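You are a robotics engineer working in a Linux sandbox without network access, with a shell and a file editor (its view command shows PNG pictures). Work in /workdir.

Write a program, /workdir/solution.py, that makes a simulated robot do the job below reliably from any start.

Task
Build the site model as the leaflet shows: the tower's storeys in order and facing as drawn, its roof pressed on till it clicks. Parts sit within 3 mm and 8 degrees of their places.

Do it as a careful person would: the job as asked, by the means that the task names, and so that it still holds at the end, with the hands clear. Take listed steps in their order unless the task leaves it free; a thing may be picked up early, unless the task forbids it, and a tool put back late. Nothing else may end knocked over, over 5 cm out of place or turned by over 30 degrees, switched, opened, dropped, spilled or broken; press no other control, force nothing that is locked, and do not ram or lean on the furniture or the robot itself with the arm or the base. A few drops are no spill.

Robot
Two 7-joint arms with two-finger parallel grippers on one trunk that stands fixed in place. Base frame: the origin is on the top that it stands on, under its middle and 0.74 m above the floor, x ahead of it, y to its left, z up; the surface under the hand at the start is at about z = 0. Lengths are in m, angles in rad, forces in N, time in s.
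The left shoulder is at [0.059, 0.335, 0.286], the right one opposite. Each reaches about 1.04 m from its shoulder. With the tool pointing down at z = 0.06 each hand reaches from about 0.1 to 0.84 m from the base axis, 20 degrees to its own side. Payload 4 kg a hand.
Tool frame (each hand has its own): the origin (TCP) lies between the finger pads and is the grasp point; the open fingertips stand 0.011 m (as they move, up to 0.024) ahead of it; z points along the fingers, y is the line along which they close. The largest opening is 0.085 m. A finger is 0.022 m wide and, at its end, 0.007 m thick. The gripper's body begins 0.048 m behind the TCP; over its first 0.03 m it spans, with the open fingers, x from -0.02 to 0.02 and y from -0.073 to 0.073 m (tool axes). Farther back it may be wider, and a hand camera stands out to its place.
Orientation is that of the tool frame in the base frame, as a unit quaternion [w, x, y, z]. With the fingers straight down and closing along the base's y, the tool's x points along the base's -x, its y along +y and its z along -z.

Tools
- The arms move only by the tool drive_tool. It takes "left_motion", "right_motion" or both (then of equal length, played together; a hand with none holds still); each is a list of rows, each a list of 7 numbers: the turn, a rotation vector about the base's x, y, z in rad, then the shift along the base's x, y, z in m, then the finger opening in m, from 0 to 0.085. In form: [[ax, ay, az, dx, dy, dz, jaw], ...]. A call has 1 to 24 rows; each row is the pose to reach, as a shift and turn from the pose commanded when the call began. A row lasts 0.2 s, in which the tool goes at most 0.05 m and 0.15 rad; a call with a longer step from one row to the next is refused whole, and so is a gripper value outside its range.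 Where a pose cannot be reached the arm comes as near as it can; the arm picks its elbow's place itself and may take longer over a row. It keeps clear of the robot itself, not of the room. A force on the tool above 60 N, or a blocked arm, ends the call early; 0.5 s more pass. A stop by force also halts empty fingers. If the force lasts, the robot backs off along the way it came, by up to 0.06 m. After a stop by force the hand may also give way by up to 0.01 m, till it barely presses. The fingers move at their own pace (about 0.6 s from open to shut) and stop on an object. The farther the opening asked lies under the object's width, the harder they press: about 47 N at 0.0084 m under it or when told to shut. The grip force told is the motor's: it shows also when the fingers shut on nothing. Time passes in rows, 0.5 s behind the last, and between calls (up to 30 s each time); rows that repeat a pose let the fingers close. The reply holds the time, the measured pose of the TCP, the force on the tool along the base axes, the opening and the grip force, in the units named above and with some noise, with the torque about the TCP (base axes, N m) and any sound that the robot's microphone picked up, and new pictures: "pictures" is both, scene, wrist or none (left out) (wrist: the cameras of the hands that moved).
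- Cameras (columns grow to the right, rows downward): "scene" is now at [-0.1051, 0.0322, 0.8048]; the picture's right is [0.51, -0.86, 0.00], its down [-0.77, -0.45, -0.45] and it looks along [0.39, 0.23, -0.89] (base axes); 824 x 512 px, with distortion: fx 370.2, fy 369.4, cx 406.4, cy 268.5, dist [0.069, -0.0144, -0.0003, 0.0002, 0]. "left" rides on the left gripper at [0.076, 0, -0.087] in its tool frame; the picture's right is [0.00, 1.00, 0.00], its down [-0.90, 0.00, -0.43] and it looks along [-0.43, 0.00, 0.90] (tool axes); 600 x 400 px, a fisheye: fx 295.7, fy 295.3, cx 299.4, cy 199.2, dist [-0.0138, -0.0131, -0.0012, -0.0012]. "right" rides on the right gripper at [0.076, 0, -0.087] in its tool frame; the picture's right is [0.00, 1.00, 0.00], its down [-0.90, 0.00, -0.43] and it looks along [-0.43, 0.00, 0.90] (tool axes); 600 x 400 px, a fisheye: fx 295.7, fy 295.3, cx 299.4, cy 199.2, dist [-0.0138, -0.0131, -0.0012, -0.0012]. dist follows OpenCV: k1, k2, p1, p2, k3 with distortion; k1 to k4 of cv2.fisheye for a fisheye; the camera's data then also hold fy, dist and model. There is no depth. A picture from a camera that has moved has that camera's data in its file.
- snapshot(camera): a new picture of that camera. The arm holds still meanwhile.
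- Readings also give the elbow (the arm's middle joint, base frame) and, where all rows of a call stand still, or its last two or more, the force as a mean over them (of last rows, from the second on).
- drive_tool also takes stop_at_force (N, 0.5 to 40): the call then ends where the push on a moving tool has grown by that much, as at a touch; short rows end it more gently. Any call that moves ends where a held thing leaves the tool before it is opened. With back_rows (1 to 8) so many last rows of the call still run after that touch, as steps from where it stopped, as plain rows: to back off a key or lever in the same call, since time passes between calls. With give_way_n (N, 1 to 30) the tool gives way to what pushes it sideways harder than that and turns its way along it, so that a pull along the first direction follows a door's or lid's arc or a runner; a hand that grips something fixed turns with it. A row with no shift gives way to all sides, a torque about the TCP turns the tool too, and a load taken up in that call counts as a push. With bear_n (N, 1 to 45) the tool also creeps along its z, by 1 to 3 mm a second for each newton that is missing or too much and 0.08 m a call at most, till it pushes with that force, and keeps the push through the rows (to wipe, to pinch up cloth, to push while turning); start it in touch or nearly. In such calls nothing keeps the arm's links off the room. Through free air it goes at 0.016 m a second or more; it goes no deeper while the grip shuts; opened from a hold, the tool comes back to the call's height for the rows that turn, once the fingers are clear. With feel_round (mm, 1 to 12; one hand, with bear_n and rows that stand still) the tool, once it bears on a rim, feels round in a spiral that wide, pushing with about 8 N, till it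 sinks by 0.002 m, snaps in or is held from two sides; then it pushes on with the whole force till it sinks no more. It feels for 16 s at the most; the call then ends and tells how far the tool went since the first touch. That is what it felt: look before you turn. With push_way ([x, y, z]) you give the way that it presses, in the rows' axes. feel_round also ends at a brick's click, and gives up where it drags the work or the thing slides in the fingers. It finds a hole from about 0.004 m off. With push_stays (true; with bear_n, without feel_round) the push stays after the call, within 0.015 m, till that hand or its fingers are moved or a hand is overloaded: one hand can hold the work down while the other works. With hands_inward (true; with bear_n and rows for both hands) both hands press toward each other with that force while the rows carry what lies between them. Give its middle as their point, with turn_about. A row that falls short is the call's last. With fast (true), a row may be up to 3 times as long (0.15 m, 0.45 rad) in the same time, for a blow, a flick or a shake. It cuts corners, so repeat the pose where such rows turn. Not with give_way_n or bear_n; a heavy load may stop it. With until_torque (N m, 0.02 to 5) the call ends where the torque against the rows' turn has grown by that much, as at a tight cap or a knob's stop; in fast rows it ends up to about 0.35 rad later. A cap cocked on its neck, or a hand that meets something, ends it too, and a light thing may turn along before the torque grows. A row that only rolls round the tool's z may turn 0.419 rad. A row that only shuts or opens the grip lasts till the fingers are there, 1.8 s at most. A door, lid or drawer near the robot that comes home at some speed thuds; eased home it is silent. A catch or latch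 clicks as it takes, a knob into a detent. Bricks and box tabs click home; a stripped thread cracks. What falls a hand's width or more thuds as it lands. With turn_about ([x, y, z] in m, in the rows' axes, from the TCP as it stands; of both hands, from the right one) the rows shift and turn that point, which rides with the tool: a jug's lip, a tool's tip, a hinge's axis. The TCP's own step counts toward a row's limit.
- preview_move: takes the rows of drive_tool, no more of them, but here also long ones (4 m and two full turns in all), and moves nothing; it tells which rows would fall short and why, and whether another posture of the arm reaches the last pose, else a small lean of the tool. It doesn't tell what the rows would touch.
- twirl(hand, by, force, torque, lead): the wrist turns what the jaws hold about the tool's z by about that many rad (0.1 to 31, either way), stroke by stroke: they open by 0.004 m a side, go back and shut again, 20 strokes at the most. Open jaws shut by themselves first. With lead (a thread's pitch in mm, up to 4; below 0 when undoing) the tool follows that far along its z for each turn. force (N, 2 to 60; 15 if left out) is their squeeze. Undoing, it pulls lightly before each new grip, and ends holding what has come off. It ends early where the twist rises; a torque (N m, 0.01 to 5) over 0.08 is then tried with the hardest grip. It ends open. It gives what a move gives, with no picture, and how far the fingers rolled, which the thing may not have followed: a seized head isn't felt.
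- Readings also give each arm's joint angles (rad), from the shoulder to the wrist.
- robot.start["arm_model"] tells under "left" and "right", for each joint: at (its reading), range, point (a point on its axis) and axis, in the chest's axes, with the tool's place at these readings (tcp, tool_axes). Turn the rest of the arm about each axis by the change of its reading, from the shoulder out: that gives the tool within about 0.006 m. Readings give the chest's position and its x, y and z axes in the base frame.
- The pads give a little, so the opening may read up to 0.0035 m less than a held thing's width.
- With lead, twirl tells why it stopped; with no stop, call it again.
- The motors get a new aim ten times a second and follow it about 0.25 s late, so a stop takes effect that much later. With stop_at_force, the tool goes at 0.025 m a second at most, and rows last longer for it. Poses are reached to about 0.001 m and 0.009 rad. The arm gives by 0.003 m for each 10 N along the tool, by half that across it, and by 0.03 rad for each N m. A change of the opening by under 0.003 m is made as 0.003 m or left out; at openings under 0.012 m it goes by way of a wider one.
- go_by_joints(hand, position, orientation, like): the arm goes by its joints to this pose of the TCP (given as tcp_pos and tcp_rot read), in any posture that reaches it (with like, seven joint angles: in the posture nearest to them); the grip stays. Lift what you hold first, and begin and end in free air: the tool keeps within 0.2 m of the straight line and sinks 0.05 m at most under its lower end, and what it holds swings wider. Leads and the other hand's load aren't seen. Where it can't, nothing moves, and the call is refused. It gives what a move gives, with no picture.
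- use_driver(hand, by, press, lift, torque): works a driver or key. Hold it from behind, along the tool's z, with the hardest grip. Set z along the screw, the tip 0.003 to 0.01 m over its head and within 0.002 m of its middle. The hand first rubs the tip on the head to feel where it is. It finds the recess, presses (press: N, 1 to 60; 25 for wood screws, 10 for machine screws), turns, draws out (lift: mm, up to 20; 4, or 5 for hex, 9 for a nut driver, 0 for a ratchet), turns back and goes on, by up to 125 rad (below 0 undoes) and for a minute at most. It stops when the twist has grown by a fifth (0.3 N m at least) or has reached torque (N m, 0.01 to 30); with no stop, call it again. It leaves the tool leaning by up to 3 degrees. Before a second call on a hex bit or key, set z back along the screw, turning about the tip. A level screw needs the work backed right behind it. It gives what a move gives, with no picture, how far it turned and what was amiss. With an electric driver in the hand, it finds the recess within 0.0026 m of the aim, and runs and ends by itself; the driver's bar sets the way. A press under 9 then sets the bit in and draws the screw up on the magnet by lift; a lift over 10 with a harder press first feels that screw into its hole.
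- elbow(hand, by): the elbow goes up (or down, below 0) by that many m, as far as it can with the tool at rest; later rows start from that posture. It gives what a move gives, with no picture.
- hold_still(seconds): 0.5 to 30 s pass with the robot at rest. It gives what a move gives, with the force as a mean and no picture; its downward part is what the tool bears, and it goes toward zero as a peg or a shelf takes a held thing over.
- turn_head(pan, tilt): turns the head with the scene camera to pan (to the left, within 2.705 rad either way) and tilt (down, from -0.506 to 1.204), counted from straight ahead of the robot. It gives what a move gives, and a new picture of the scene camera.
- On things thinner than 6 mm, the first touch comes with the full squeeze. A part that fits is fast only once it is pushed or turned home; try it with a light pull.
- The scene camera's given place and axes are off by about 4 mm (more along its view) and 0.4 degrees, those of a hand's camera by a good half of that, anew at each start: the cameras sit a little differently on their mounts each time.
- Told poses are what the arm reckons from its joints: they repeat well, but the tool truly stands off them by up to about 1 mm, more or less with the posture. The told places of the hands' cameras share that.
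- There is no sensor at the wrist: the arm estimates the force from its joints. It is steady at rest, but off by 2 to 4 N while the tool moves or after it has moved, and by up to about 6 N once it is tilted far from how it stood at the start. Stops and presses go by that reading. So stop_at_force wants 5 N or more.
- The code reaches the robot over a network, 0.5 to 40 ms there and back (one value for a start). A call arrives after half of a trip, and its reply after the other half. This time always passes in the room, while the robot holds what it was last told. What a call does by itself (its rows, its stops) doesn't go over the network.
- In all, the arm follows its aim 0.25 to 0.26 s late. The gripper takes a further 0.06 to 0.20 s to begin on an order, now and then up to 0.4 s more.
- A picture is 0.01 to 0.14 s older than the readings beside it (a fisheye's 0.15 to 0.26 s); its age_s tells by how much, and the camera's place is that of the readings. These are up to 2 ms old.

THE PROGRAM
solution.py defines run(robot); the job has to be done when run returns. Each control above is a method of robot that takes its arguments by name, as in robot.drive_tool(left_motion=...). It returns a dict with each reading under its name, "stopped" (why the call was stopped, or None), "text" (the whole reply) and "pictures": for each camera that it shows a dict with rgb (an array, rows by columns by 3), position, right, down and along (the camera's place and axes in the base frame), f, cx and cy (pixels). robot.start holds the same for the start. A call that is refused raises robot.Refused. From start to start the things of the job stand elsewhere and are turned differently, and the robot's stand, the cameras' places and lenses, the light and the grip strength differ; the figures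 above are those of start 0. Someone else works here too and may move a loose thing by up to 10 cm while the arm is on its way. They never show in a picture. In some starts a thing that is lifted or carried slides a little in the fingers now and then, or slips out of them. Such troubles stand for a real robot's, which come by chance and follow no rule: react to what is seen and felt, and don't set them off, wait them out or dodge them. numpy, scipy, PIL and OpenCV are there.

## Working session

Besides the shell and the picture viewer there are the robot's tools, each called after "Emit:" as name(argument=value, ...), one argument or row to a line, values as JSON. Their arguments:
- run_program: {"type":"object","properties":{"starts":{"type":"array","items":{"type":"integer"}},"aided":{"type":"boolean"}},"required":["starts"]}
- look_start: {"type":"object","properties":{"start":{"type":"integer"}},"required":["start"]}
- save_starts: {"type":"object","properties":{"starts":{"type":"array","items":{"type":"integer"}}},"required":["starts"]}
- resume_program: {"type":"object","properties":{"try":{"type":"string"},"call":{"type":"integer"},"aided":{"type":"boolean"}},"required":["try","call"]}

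Start 0 reads:
time: 0.0
left_tcp_pos: [0.3967, 0.5107, 0.3272]
left_tcp_rot: [0.0, 0.0, 1.0, 0.0]
left_contact_force: [0.0, 0.0, 0.0]
left_torque: [0.0, 0.0, 0.0]
left_opening: 0.0851
left_grip_force: 0.1
left_joint angles: [-0.154, 0.178, 0.415, 1.607, -0.073, 1.372, -2.562]
left_elbow: [0.1351, 0.3481, 0.699]
right_tcp_pos: [0.3733, 0.044, 0.234]
right_tcp_rot: [0.0, 0.0, 1.0, 0.0]
right_contact_force: [0.0, 0.0, 0.0]
right_torque: [0.0, 0.0, 0.0]
right_opening: 0.0851
right_grip_force: 0.1
right_joint angles: [0.836, 0.485, -0.056, 1.461, 0.028, 1.196, 2.248]
right_elbow: [0.1951, -0.1879, 0.6582]
chest position: [-0.0, -0.0002, 0.2857]
chest axes: [[1.0, 0.0, 0.0], [0.0, 1.0, 0.0], [0.0, 0.0, 1.0]]
head pan, tilt: [0.531, 1.1]
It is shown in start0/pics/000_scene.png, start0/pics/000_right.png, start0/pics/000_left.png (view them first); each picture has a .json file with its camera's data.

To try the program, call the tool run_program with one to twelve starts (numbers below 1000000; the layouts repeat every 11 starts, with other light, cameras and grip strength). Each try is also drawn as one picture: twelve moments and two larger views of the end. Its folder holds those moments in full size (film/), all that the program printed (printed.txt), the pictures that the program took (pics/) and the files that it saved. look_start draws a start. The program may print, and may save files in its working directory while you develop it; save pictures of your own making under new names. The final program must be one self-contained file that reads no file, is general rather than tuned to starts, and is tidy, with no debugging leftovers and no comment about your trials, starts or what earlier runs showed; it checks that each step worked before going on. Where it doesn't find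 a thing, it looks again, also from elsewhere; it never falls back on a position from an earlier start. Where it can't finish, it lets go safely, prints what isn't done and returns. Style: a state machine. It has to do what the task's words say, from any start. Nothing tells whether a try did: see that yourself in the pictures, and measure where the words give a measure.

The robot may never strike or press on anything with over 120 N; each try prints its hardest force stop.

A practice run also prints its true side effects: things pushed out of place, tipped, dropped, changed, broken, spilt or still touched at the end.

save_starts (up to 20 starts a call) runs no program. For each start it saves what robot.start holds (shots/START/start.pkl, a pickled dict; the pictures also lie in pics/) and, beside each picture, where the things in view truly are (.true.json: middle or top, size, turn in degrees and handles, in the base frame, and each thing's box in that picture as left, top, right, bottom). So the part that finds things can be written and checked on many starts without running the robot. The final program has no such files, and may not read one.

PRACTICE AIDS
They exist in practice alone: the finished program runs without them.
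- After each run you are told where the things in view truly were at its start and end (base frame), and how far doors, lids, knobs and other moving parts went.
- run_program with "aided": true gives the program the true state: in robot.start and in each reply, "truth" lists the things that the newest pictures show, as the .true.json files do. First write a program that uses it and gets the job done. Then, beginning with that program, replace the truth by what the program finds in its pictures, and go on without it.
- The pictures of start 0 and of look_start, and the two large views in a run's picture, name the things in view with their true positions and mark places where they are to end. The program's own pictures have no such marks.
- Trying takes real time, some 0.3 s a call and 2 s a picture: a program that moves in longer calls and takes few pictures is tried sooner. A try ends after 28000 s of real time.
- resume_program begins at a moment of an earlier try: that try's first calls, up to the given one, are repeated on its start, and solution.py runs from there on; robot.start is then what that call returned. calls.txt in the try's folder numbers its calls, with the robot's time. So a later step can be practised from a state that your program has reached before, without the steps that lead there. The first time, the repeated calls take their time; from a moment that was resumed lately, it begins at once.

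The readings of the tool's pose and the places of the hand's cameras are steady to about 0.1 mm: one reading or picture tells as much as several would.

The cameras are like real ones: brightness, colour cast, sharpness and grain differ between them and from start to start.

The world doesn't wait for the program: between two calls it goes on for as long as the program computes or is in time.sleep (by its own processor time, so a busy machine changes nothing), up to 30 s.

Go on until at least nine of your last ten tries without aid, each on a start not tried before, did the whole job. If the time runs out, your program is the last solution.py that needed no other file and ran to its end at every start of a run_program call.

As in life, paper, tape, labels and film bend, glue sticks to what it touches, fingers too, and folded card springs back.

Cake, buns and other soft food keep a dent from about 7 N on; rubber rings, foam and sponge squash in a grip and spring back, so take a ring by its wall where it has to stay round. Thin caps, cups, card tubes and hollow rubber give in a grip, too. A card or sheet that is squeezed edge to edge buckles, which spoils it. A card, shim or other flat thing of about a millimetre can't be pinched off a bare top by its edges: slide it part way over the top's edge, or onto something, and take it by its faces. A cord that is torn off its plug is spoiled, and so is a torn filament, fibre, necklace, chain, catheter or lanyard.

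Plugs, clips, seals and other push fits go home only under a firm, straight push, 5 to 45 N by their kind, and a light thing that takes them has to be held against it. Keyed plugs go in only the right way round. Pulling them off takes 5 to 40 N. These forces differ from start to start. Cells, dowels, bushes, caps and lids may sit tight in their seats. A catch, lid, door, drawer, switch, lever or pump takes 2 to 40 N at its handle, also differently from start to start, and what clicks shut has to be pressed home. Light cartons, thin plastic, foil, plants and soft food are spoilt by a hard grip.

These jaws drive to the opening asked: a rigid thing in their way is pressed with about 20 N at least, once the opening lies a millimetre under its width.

```bash
cd /workdir; ls -laR . | head -50; cat start0/pics/*.json; nproc; free -g; python3 -c "import cv2, scipy, numpy; print(cv2.__version__, scipy.__version__, numpy.__version__)"
```

```text
.:
total 16
drwxr-xr-x  4 agent agent 4096 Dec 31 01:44 .
drwxr-xr-x 22 root  root  4096 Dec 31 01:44 ..
drwxr-xr-x  2 agent agent 4096 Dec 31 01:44 pics
drwxr-xr-x  3 agent agent 4096 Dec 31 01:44 start0

./pics:
total 8
drwxr-xr-x 2 agent agent 4096 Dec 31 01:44 .
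drwxr-xr-x 4 agent agent 4096 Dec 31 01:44 ..

./start0:
total 12
drwxr-xr-x 3 agent agent 4096 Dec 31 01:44 .
drwxr-xr-x 4 agent agent 4096 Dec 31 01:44 ..
drwxr-xr-x 2 agent agent 4096 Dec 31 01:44 pics

./start0/pics:
total 1324
drwxr-xr-x 2 agent agent   4096 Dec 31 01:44 .
drwxr-xr-x 3 agent agent   4096 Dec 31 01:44 ..
-rw-r--r-- 1 agent agent    273 Jan  1  1970 000_left.json
-rw-r--r-- 1 agent agent 396336 Jan  1  1970 000_left.png
-rw-r--r-- 1 agent agent    273 Jan  1  1970 000_right.json
-rw-r--r-- 1 agent agent 330577 Jan  1  1970 000_right.png
-rw-r--r-- 1 agent agent    276 Jan  1  1970 000_scene.json
-rw-r--r-- 1 agent agent 602490 Jan  1  1970 000_scene.png
{"position": [0.3213, 0.5101, 0.4146], "right": [0.0004, 1.0, 0.0014], "down": [0.9027, -0.001, 0.4302], "along": [0.4302, 0.0012, -0.9027], "f": 295.7, "cx": 299.4, "cy": 199.2, "fy": 295.3, "dist": [-0.0138, -0.0131, -0.0012, -0.0012], "model": "fisheye", "age_s": 0.211}{"position": [0.2972, 0.0443, 0.321], "right": [0.0001, 1.0, 0.0023], "down": [0.9025, -0.0011, 0.4308], "along": [0.4308, 0.0021, -0.9025], "f": 295.7, "cx": 299.4, "cy": 199.2, "fy": 295.3, "dist": [-0.0138, -0.0131, -0.0012, -0.0012], "model": "fisheye", "age_s": 0.213}{"position": [-0.1051, 0.0322, 0.8048], "right": [0.5061, -0.8625, 0.0], "down": [-0.7686, -0.451, -0.4538], "along": [0.3914, 0.2297, -0.8911], "f": 370.2, "cx": 406.4, "cy": 268.5, "fy": 369.4, "dist": [0.069, -0.0144, -0.0003, 0.0002, 0], "model": "radial", "age_s": 0.025}2
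               total        used        free      shared  buff/cache   available
Mem:               3           0           3           0           0           3
Swap:              0           0           0
4.12.0 1.16.1 2.3.5
```

View /workdir/start0/pics/000_scene.png

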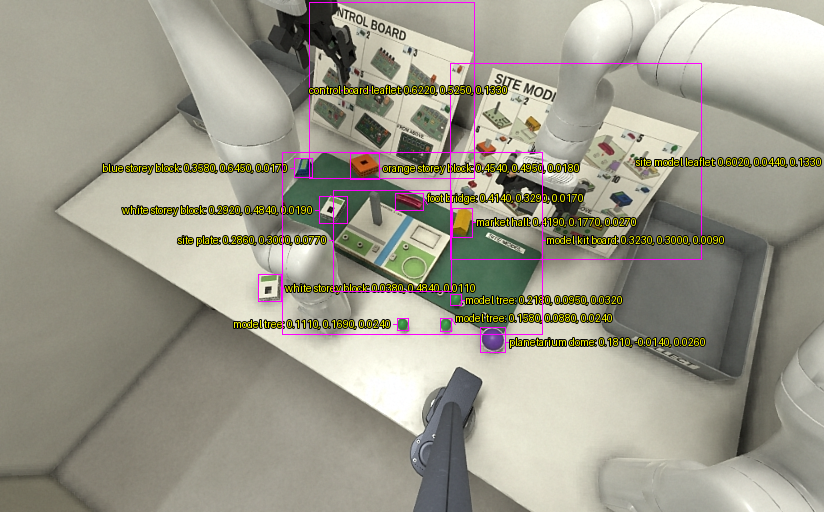

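View /workdir/start0/pics/000_right.png

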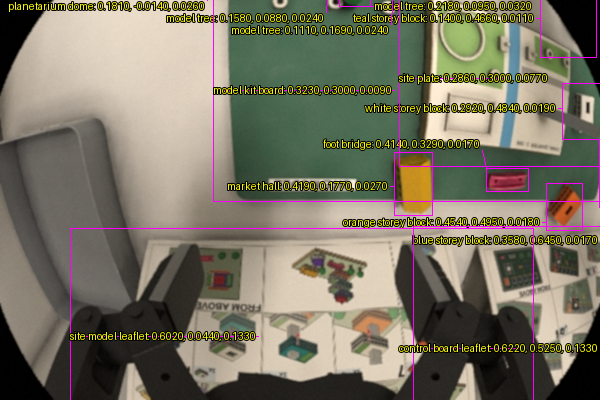

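View /workdir/start0/pics/000_left.png

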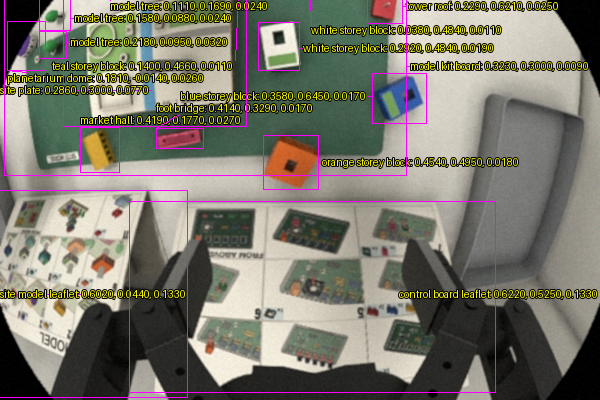

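Emit:
save_starts(
  starts=[0,1,2,3,4,5,6,7,8,9,10,11,12,13,14,15,16,17,18,19],
)

```text
shots/0: start.pkl, pics/000_scene.true.json, pics/000_right.true.json, pics/000_left.true.json
shots/1: start.pkl, pics/000_scene.true.json, pics/000_right.true.json, pics/000_left.true.json
shots/2: start.pkl, pics/000_scene.true.json, pics/000_right.true.json, pics/000_left.true.json
shots/3: start.pkl, pics/000_scene.true.json, pics/000_right.true.json, pics/000_left.true.json
shots/4: start.pkl, pics/000_scene.true.json, pics/000_right.true.json, pics/000_left.true.json
shots/5: start.pkl, pics/000_scene.true.json, pics/000_right.true.json, pics/000_left.true.json
shots/6: start.pkl, pics/000_scene.true.json, pics/000_right.true.json, pics/000_left.true.json
shots/7: start.pkl, pics/000_scene.true.json, pics/000_right.true.json, pics/000_left.true.json
shots/8: start.pkl, pics/000_scene.true.json, pics/000_right.true.json, pics/000_left.true.json
shots/9: start.pkl, pics/000_scene.true.json, pics/000_right.true.json, pics/000_left.true.json
shots/10: start.pkl, pics/000_scene.true.json, pics/000_right.true.json, pics/000_left.true.json
shots/11: start.pkl, pics/000_scene.true.json, pics/000_right.true.json, pics/000_left.true.json
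shots/12: start.pkl, pics/000_scene.true.json, pics/000_right.true.json, pics/000_left.true.json
shots/13: start.pkl, pics/000_scene.true.json, pics/000_right.true.json, pics/000_left.true.json
shots/14: start.pkl, pics/000_scene.true.json, pics/000_right.true.json, pics/000_left.true.json
shots/15: start.pkl, pics/000_scene.true.json, pics/000_right.true.json, pics/000_left.true.json
shots/16: start.pkl, pics/000_scene.true.json, pics/000_right.true.json, pics/000_left.true.json
shots/17: start.pkl, pics/000_scene.true.json, pics/000_right.true.json, pics/000_left.true.json
shots/18: start.pkl, pics/000_scene.true.json, pics/000_right.true.json, pics/000_left.true.json
shots/19: start.pkl, pics/000_scene.true.json, pics/000_right.true.json, pics/000_left.true.json
```

Emit:
look_start(
  start=1,
)

```text
time: 0.0
left_tcp_pos: [0.4039, 0.4909, 0.3219]
left_tcp_rot: [0.0, 0.0, 1.0, 0.0]
left_contact_force: [0.0, 0.0, 0.0]
left_torque: [0.0, 0.0, 0.0]
left_opening: 0.0853
left_grip_force: 0.1
left_joint angles: [-0.134, 0.173, 0.37, 1.628, -0.063, 1.353, -2.628]
left_elbow: [0.133, 0.346, 0.7002]
right_tcp_pos: [0.374, 0.0419, 0.2895]
right_tcp_rot: [0.0, 0.0, 1.0, 0.0]
right_contact_force: [0.0, 0.0, 0.0]
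right_torque: [0.0, 0.0, 0.0]
right_opening: 0.0853
right_grip_force: 0.1
right_joint angles: [0.867, 0.442, 0.003, 1.346, -0.002, 1.354, 2.276]
right_elbow: [0.1801, -0.1961, 0.666]
chest position: [-0.0001, 0.0001, 0.286]
chest axes: [[1.0, 0.0, 0.0], [0.0, 1.0, 0.0], [0.0, 0.0, 1.0]]
pictures: runs/002_start1/pics/000_scene.png, runs/002_start1/pics/000_right.png, runs/002_start1/pics/000_left.png
```

```bash
cd /workdir; ls -R shots/0 runs; cat shots/0/pics/000_scene.true.json; echo; python3 -c "
import pickle
s=pickle.load(open('shots/0/start.pkl','rb'))
for k,v in s.items():
    if k=='pictures':
        for c,p in v.items(): print(c,{a:(b.shape if a=='rgb' else b) for a,b in p.items()})
    else: print(k,':',v)
"
```

```text
runs:
002_start1

runs/002_start1:
pics

runs/002_start1/pics:
000_left.json
000_left.png
000_right.json
000_right.png
000_scene.json
000_scene.png

shots/0:
pics
start.pkl

shots/0/pics:
000_left.json
000_left.png
000_left.true.json
000_right.json
000_right.png
000_right.true.json
000_scene.json
000_scene.png
000_scene.true.json
{"time_s": 0.0, "things": [{"name": "orange storey block", "centre": [0.454, 0.495, 0.018], "size": [0.058, 0.058, 0.022], "yaw": -25.0, "tilt": 11, "foot_top_z": [0.0, 0.036], "box": [350, 153, 379, 179]}, {"name": "white storey block", "centre": [0.038, 0.484, 0.011], "size": [0.058, 0.042, 0.022], "yaw": 36.0, "tilt": 0, "foot_top_z": [0.0, 0.022], "box": [258, 274, 281, 301]}, {"name": "teal storey block", "centre": [0.14, 0.466, 0.011], "size": [0.058, 0.042, 0.022], "yaw": -33.0, "tilt": 0, "foot_top_z": [0.0, 0.022]}, {"name": "white storey block", "centre": [0.292, 0.484, 0.019], "size": [0.058, 0.042, 0.022], "yaw": 8.0, "tilt": 0, "foot_top_z": [0.008, 0.03], "box": [319, 196, 347, 223]}, {"name": "blue storey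 block", "centre": [0.358, 0.645, 0.017], "size": [0.058, 0.042, 0.022], "yaw": -61.0, "tilt": 9, "foot_top_z": [0.0, 0.033], "box": [294, 158, 312, 177]}, {"name": "market hall", "centre": [0.419, 0.177, 0.027], "size": [0.058, 0.036, 0.037], "yaw": 14.0, "tilt": 0, "foot_top_z": [0.008, 0.045], "box": [452, 208, 472, 237]}, {"name": "planetarium dome", "centre": [0.181, -0.014, 0.026], "size": [0.05, 0.05, 0.041], "yaw": -174.0, "tilt": 13, "foot_top_z": [-0.001, 0.052], "box": [480, 327, 505, 352]}, {"name": "foot bridge", "centre": [0.414, 0.329, 0.017], "size": [0.07, 0.018, 0.017], "yaw": -85.0, "tilt": 0, "foot_top_z": [0.008, 0.025], "box": [395, 193, 423, 210]}, {"name": "model tree", "centre": [0.218, 0.095, 0.032], "size": [0.024, 0.024, 0.048], "yaw": -82.0, "tilt": 0, "foot_top_z": [0.008, 0.056], "box": [450, 294, 461, 305]}, {"name": "model tree", "centre": [0.111, 0.169, 0.024], "size": [0.024, 0.024, 0.048], "yaw": 159.0, "tilt": 0, "foot_top_z": [0.0, 0.048], "box": [397, 318, 408, 330]}, {"name": "model tree", "centre": [0.158, 0.088, 0.024], "size": [0.024, 0.024, 0.048], "yaw": 121.0, "tilt": 0, "foot_top_z": [0.0, 0.048], "box": [440, 318, 451, 331]}, {"name": "tower roof", "centre": [0.229, 0.621, 0.025], "size": [0.034, 0.03, 0.034], "yaw": 172.0, "tilt": 0, "foot_top_z": [0.008, 0.042]}, {"name": "site model leaflet", "centre": [0.602, 0.044, 0.133], "size": [0.42, 0.193, 0.265], "yaw": -88.0, "tilt": 0, "foot_top_z": [0.0, 0.265], "box": [450, 63, 701, 259]}, {"name": "control board leaflet", "centre": [0.622, 0.525, 0.133], "size": [0.42, 0.193, 0.265], "yaw": -90.0, "tilt": 0, "foot_top_z": [0.0, 0.265], "box": [309, 2, 474, 178]}, {"name": "site plate", "centre": [0.286, 0.3, 0.077], "size": [0.24, 0.16, 0.138], "yaw": -90.0, "tilt": 0, "foot_top_z":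 [0.008, 0.146], "box": [333, 190, 451, 291]}, {"name": "model kit board", "centre": [0.323, 0.3, 0.009], "size": [0.66, 0.25, 0.017], "yaw": -90.0, "tilt": 0, "foot_top_z": [0.0, 0.017], "box": [282, 152, 542, 334]}]}
stopped : None
text : time: 0.0
left_tcp_pos: [0.3967, 0.5107, 0.3272]
left_tcp_rot: [0.0, 0.0, 1.0, 0.0]
left_contact_force: [0.0, 0.0, 0.0]
left_torque: [0.0, 0.0, 0.0]
left_opening: 0.0851
left_grip_force: 0.1
left_joint angles: [-0.154, 0.178, 0.415, 1.607, -0.073, 1.372, -2.562]
left_elbow: [0.1351, 0.3481, 0.699]
right_tcp_pos: [0.3733, 0.044, 0.234]
right_tcp_rot: [0.0, 0.0, 1.0, 0.0]
right_contact_force: [0.0, 0.0, 0.0]
right_torque: [0.0, 0.0, 0.0]
right_opening: 0.0851
right_grip_force: 0.1
right_joint angles: [0.836, 0.485, -0.056, 1.461, 0.028, 1.196, 2.248]
right_elbow: [0.1951, -0.1879, 0.6582]
chest position: [-0.0, -0.0002, 0.2857]
chest axes: [[1.0, 0.0, 0.0], [0.0, 1.0, 0.0], [0.0, 0.0, 1.0]]
head pan, tilt: [0.531, 1.1]
time : 0.0
left_tcp_pos : [0.3967, 0.5107, 0.3272]
left_tcp_rot : [0.0, 0.0, 1.0, 0.0]
left_contact_force : [0.0, 0.0, 0.0]
left_torque : [0.0, 0.0, 0.0]
left_opening : 0.0851
left_grip_force : 0.1
left_joint angles : [-0.154, 0.178, 0.415, 1.607, -0.073, 1.372, -2.562]
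left_elbow : [0.1351, 0.3481, 0.699]
right_tcp_pos : [0.3733, 0.044, 0.234]
right_tcp_rot : [0.0, 0.0, 1.0, 0.0]
right_contact_force : [0.0, 0.0, 0.0]
right_torque : [0.0, 0.0, 0.0]
right_opening : 0.0851
right_grip_force : 0.1
right_joint angles : [0.836, 0.485, -0.056, 1.461, 0.028, 1.196, 2.248]
right_elbow : [0.1951, -0.1879, 0.6582]
chest position : [-0.0, -0.0002, 0.2857]
chest axes : [[1.0, 0.0, 0.0], [0.0, 1.0, 0.0], [0.0, 0.0, 1.0]]
head pan, tilt : [0.531, 1.1]
scene {'position': array([-0.1051,  0.0322,  0.8048]), 'right': array([ 0.5061, -0.8625,  0.    ]), 'down': array([-0.7686, -0.451 , -0.4538]), 'along': array([ 0.3914,  0.2297, -0.8911]), 'f': 370.2, 'cx': 406.4, 'cy': 268.5, 'fy': 369.4, 'dist': array([ 0.069 , -0.0144, -0.0003,  0.0002,  0.    ]), 'model': 'radial', 'age_s': 0.025, 'rgb': (512, 824, 3)}
right {'position': array([0.2972, 0.0443, 0.321 ]), 'right': array([1.0e-04, 1.0e+00, 2.3e-03]), 'down': array([ 0.9025, -0.0011,  0.4308]), 'along': array([ 0.4308,  0.0021, -0.9025]), 'f': 295.7, 'cx': 299.4, 'cy': 199.2, 'fy': 295.3, 'dist': array([-0.0138, -0.0131, -0.0012, -0.0012]), 'model': 'fisheye', 'age_s': 0.213, 'rgb': (400, 600, 3)}
left {'position': array([0.3213, 0.5101, 0.4146]), 'right': array([4.0e-04, 1.0e+00, 1.4e-03]), 'down': array([ 0.9027, -0.001 ,  0.4302]), 'along': array([ 0.4302,  0.0012, -0.9027]), 'f': 295.7, 'cx': 299.4, 'cy': 199.2, 'fy': 295.3, 'dist': array([-0.0138, -0.0131, -0.0012, -0.0012]), 'model': 'fisheye', 'age_s': 0.211, 'rgb': (400, 600, 3)}
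arm_model : {'left': {'at': [-0.15394, 0.17802, 0.41626, 1.60762, -0.07295, 1.37148, -2.56284], 'range': [[-3.05433, 3.05433], [-2.19911, 2.19911], [-3.05433, 3.05433], [0.03491, 2.53073], [-3.05433, 3.05433], [-2.04204, 2.04204], [-3.05433, 3.05433]], 'point': [[0.06, 0.33, -0.1283], [0.0592, 0.3353, 0.0], [0.095, 0.3473, 0.2071], [0.1352, 0.3477, 0.4137], [0.3096, 0.4541, 0.372], [0.3966, 0.5107, 0.351], [0.3967, 0.5106, 0.1835]], 'axis': [[0.0, 0.0, -1.0], [-0.1534, 0.9882, 0.0], [0.1749, 0.0272, 0.9842], [-0.5335, 0.8428, 0.0716], [0.8205, 0.5362, -0.1981], [-0.5471, 0.8371, 0.0002], [-0.0002, 0.0001, -1.0]], 'slides': [False, False, False, False, False, False, False], 'tcp': [0.3967, 0.5106, 0.0415], 'tool_axes': [[-1.0, -0.0001, 0.0002], [-0.0001, 1.0, 0.0], [-0.0002, 0.0001, -1.0]]}, 'right': {'at': [0.83531, 0.48468, -0.0555, 1.46067, 0.02775, 1.19625, 2.24729], 'range': [[-3.05433, 3.05433], [-2.19911, 2.19911], [-3.05433, 3.05433], [0.03491, 2.53073], [-3.05433, 3.05433], [-2.04204, 2.04204], [-3.05433, 3.05433]], 'point': [[0.06, -0.33, -0.1283], [0.064, -0.3336, 0.0], [0.1345, -0.2652, 0.1862], [0.1953, -0.1885, 0.3725], [0.3118, -0.0331, 0.2965], [0.3734, 0.0439, 0.2579], [0.3734, 0.0441, 0.0904]], 'axis': [[0.0, 0.0, 1.0], [-0.7415, 0.671, 0.0], [-0.3127, -0.3455, -0.8848], [-0.7733, 0.6335, 0.0259], [-0.5826, -0.7261, 0.3652], [-0.78, 0.6258, 0.0], [-0.0004, -0.0005, 1.0]], 'slides': [False, False, False, False, False, False, False], 'tcp': [0.3734, 0.0442, -0.0516], 'tool_axes': [[-1.0, -0.0002, -0.0004], [-0.0002, 1.0, 0.0005], [0.0004, 0.0005, -1.0]]}}
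```

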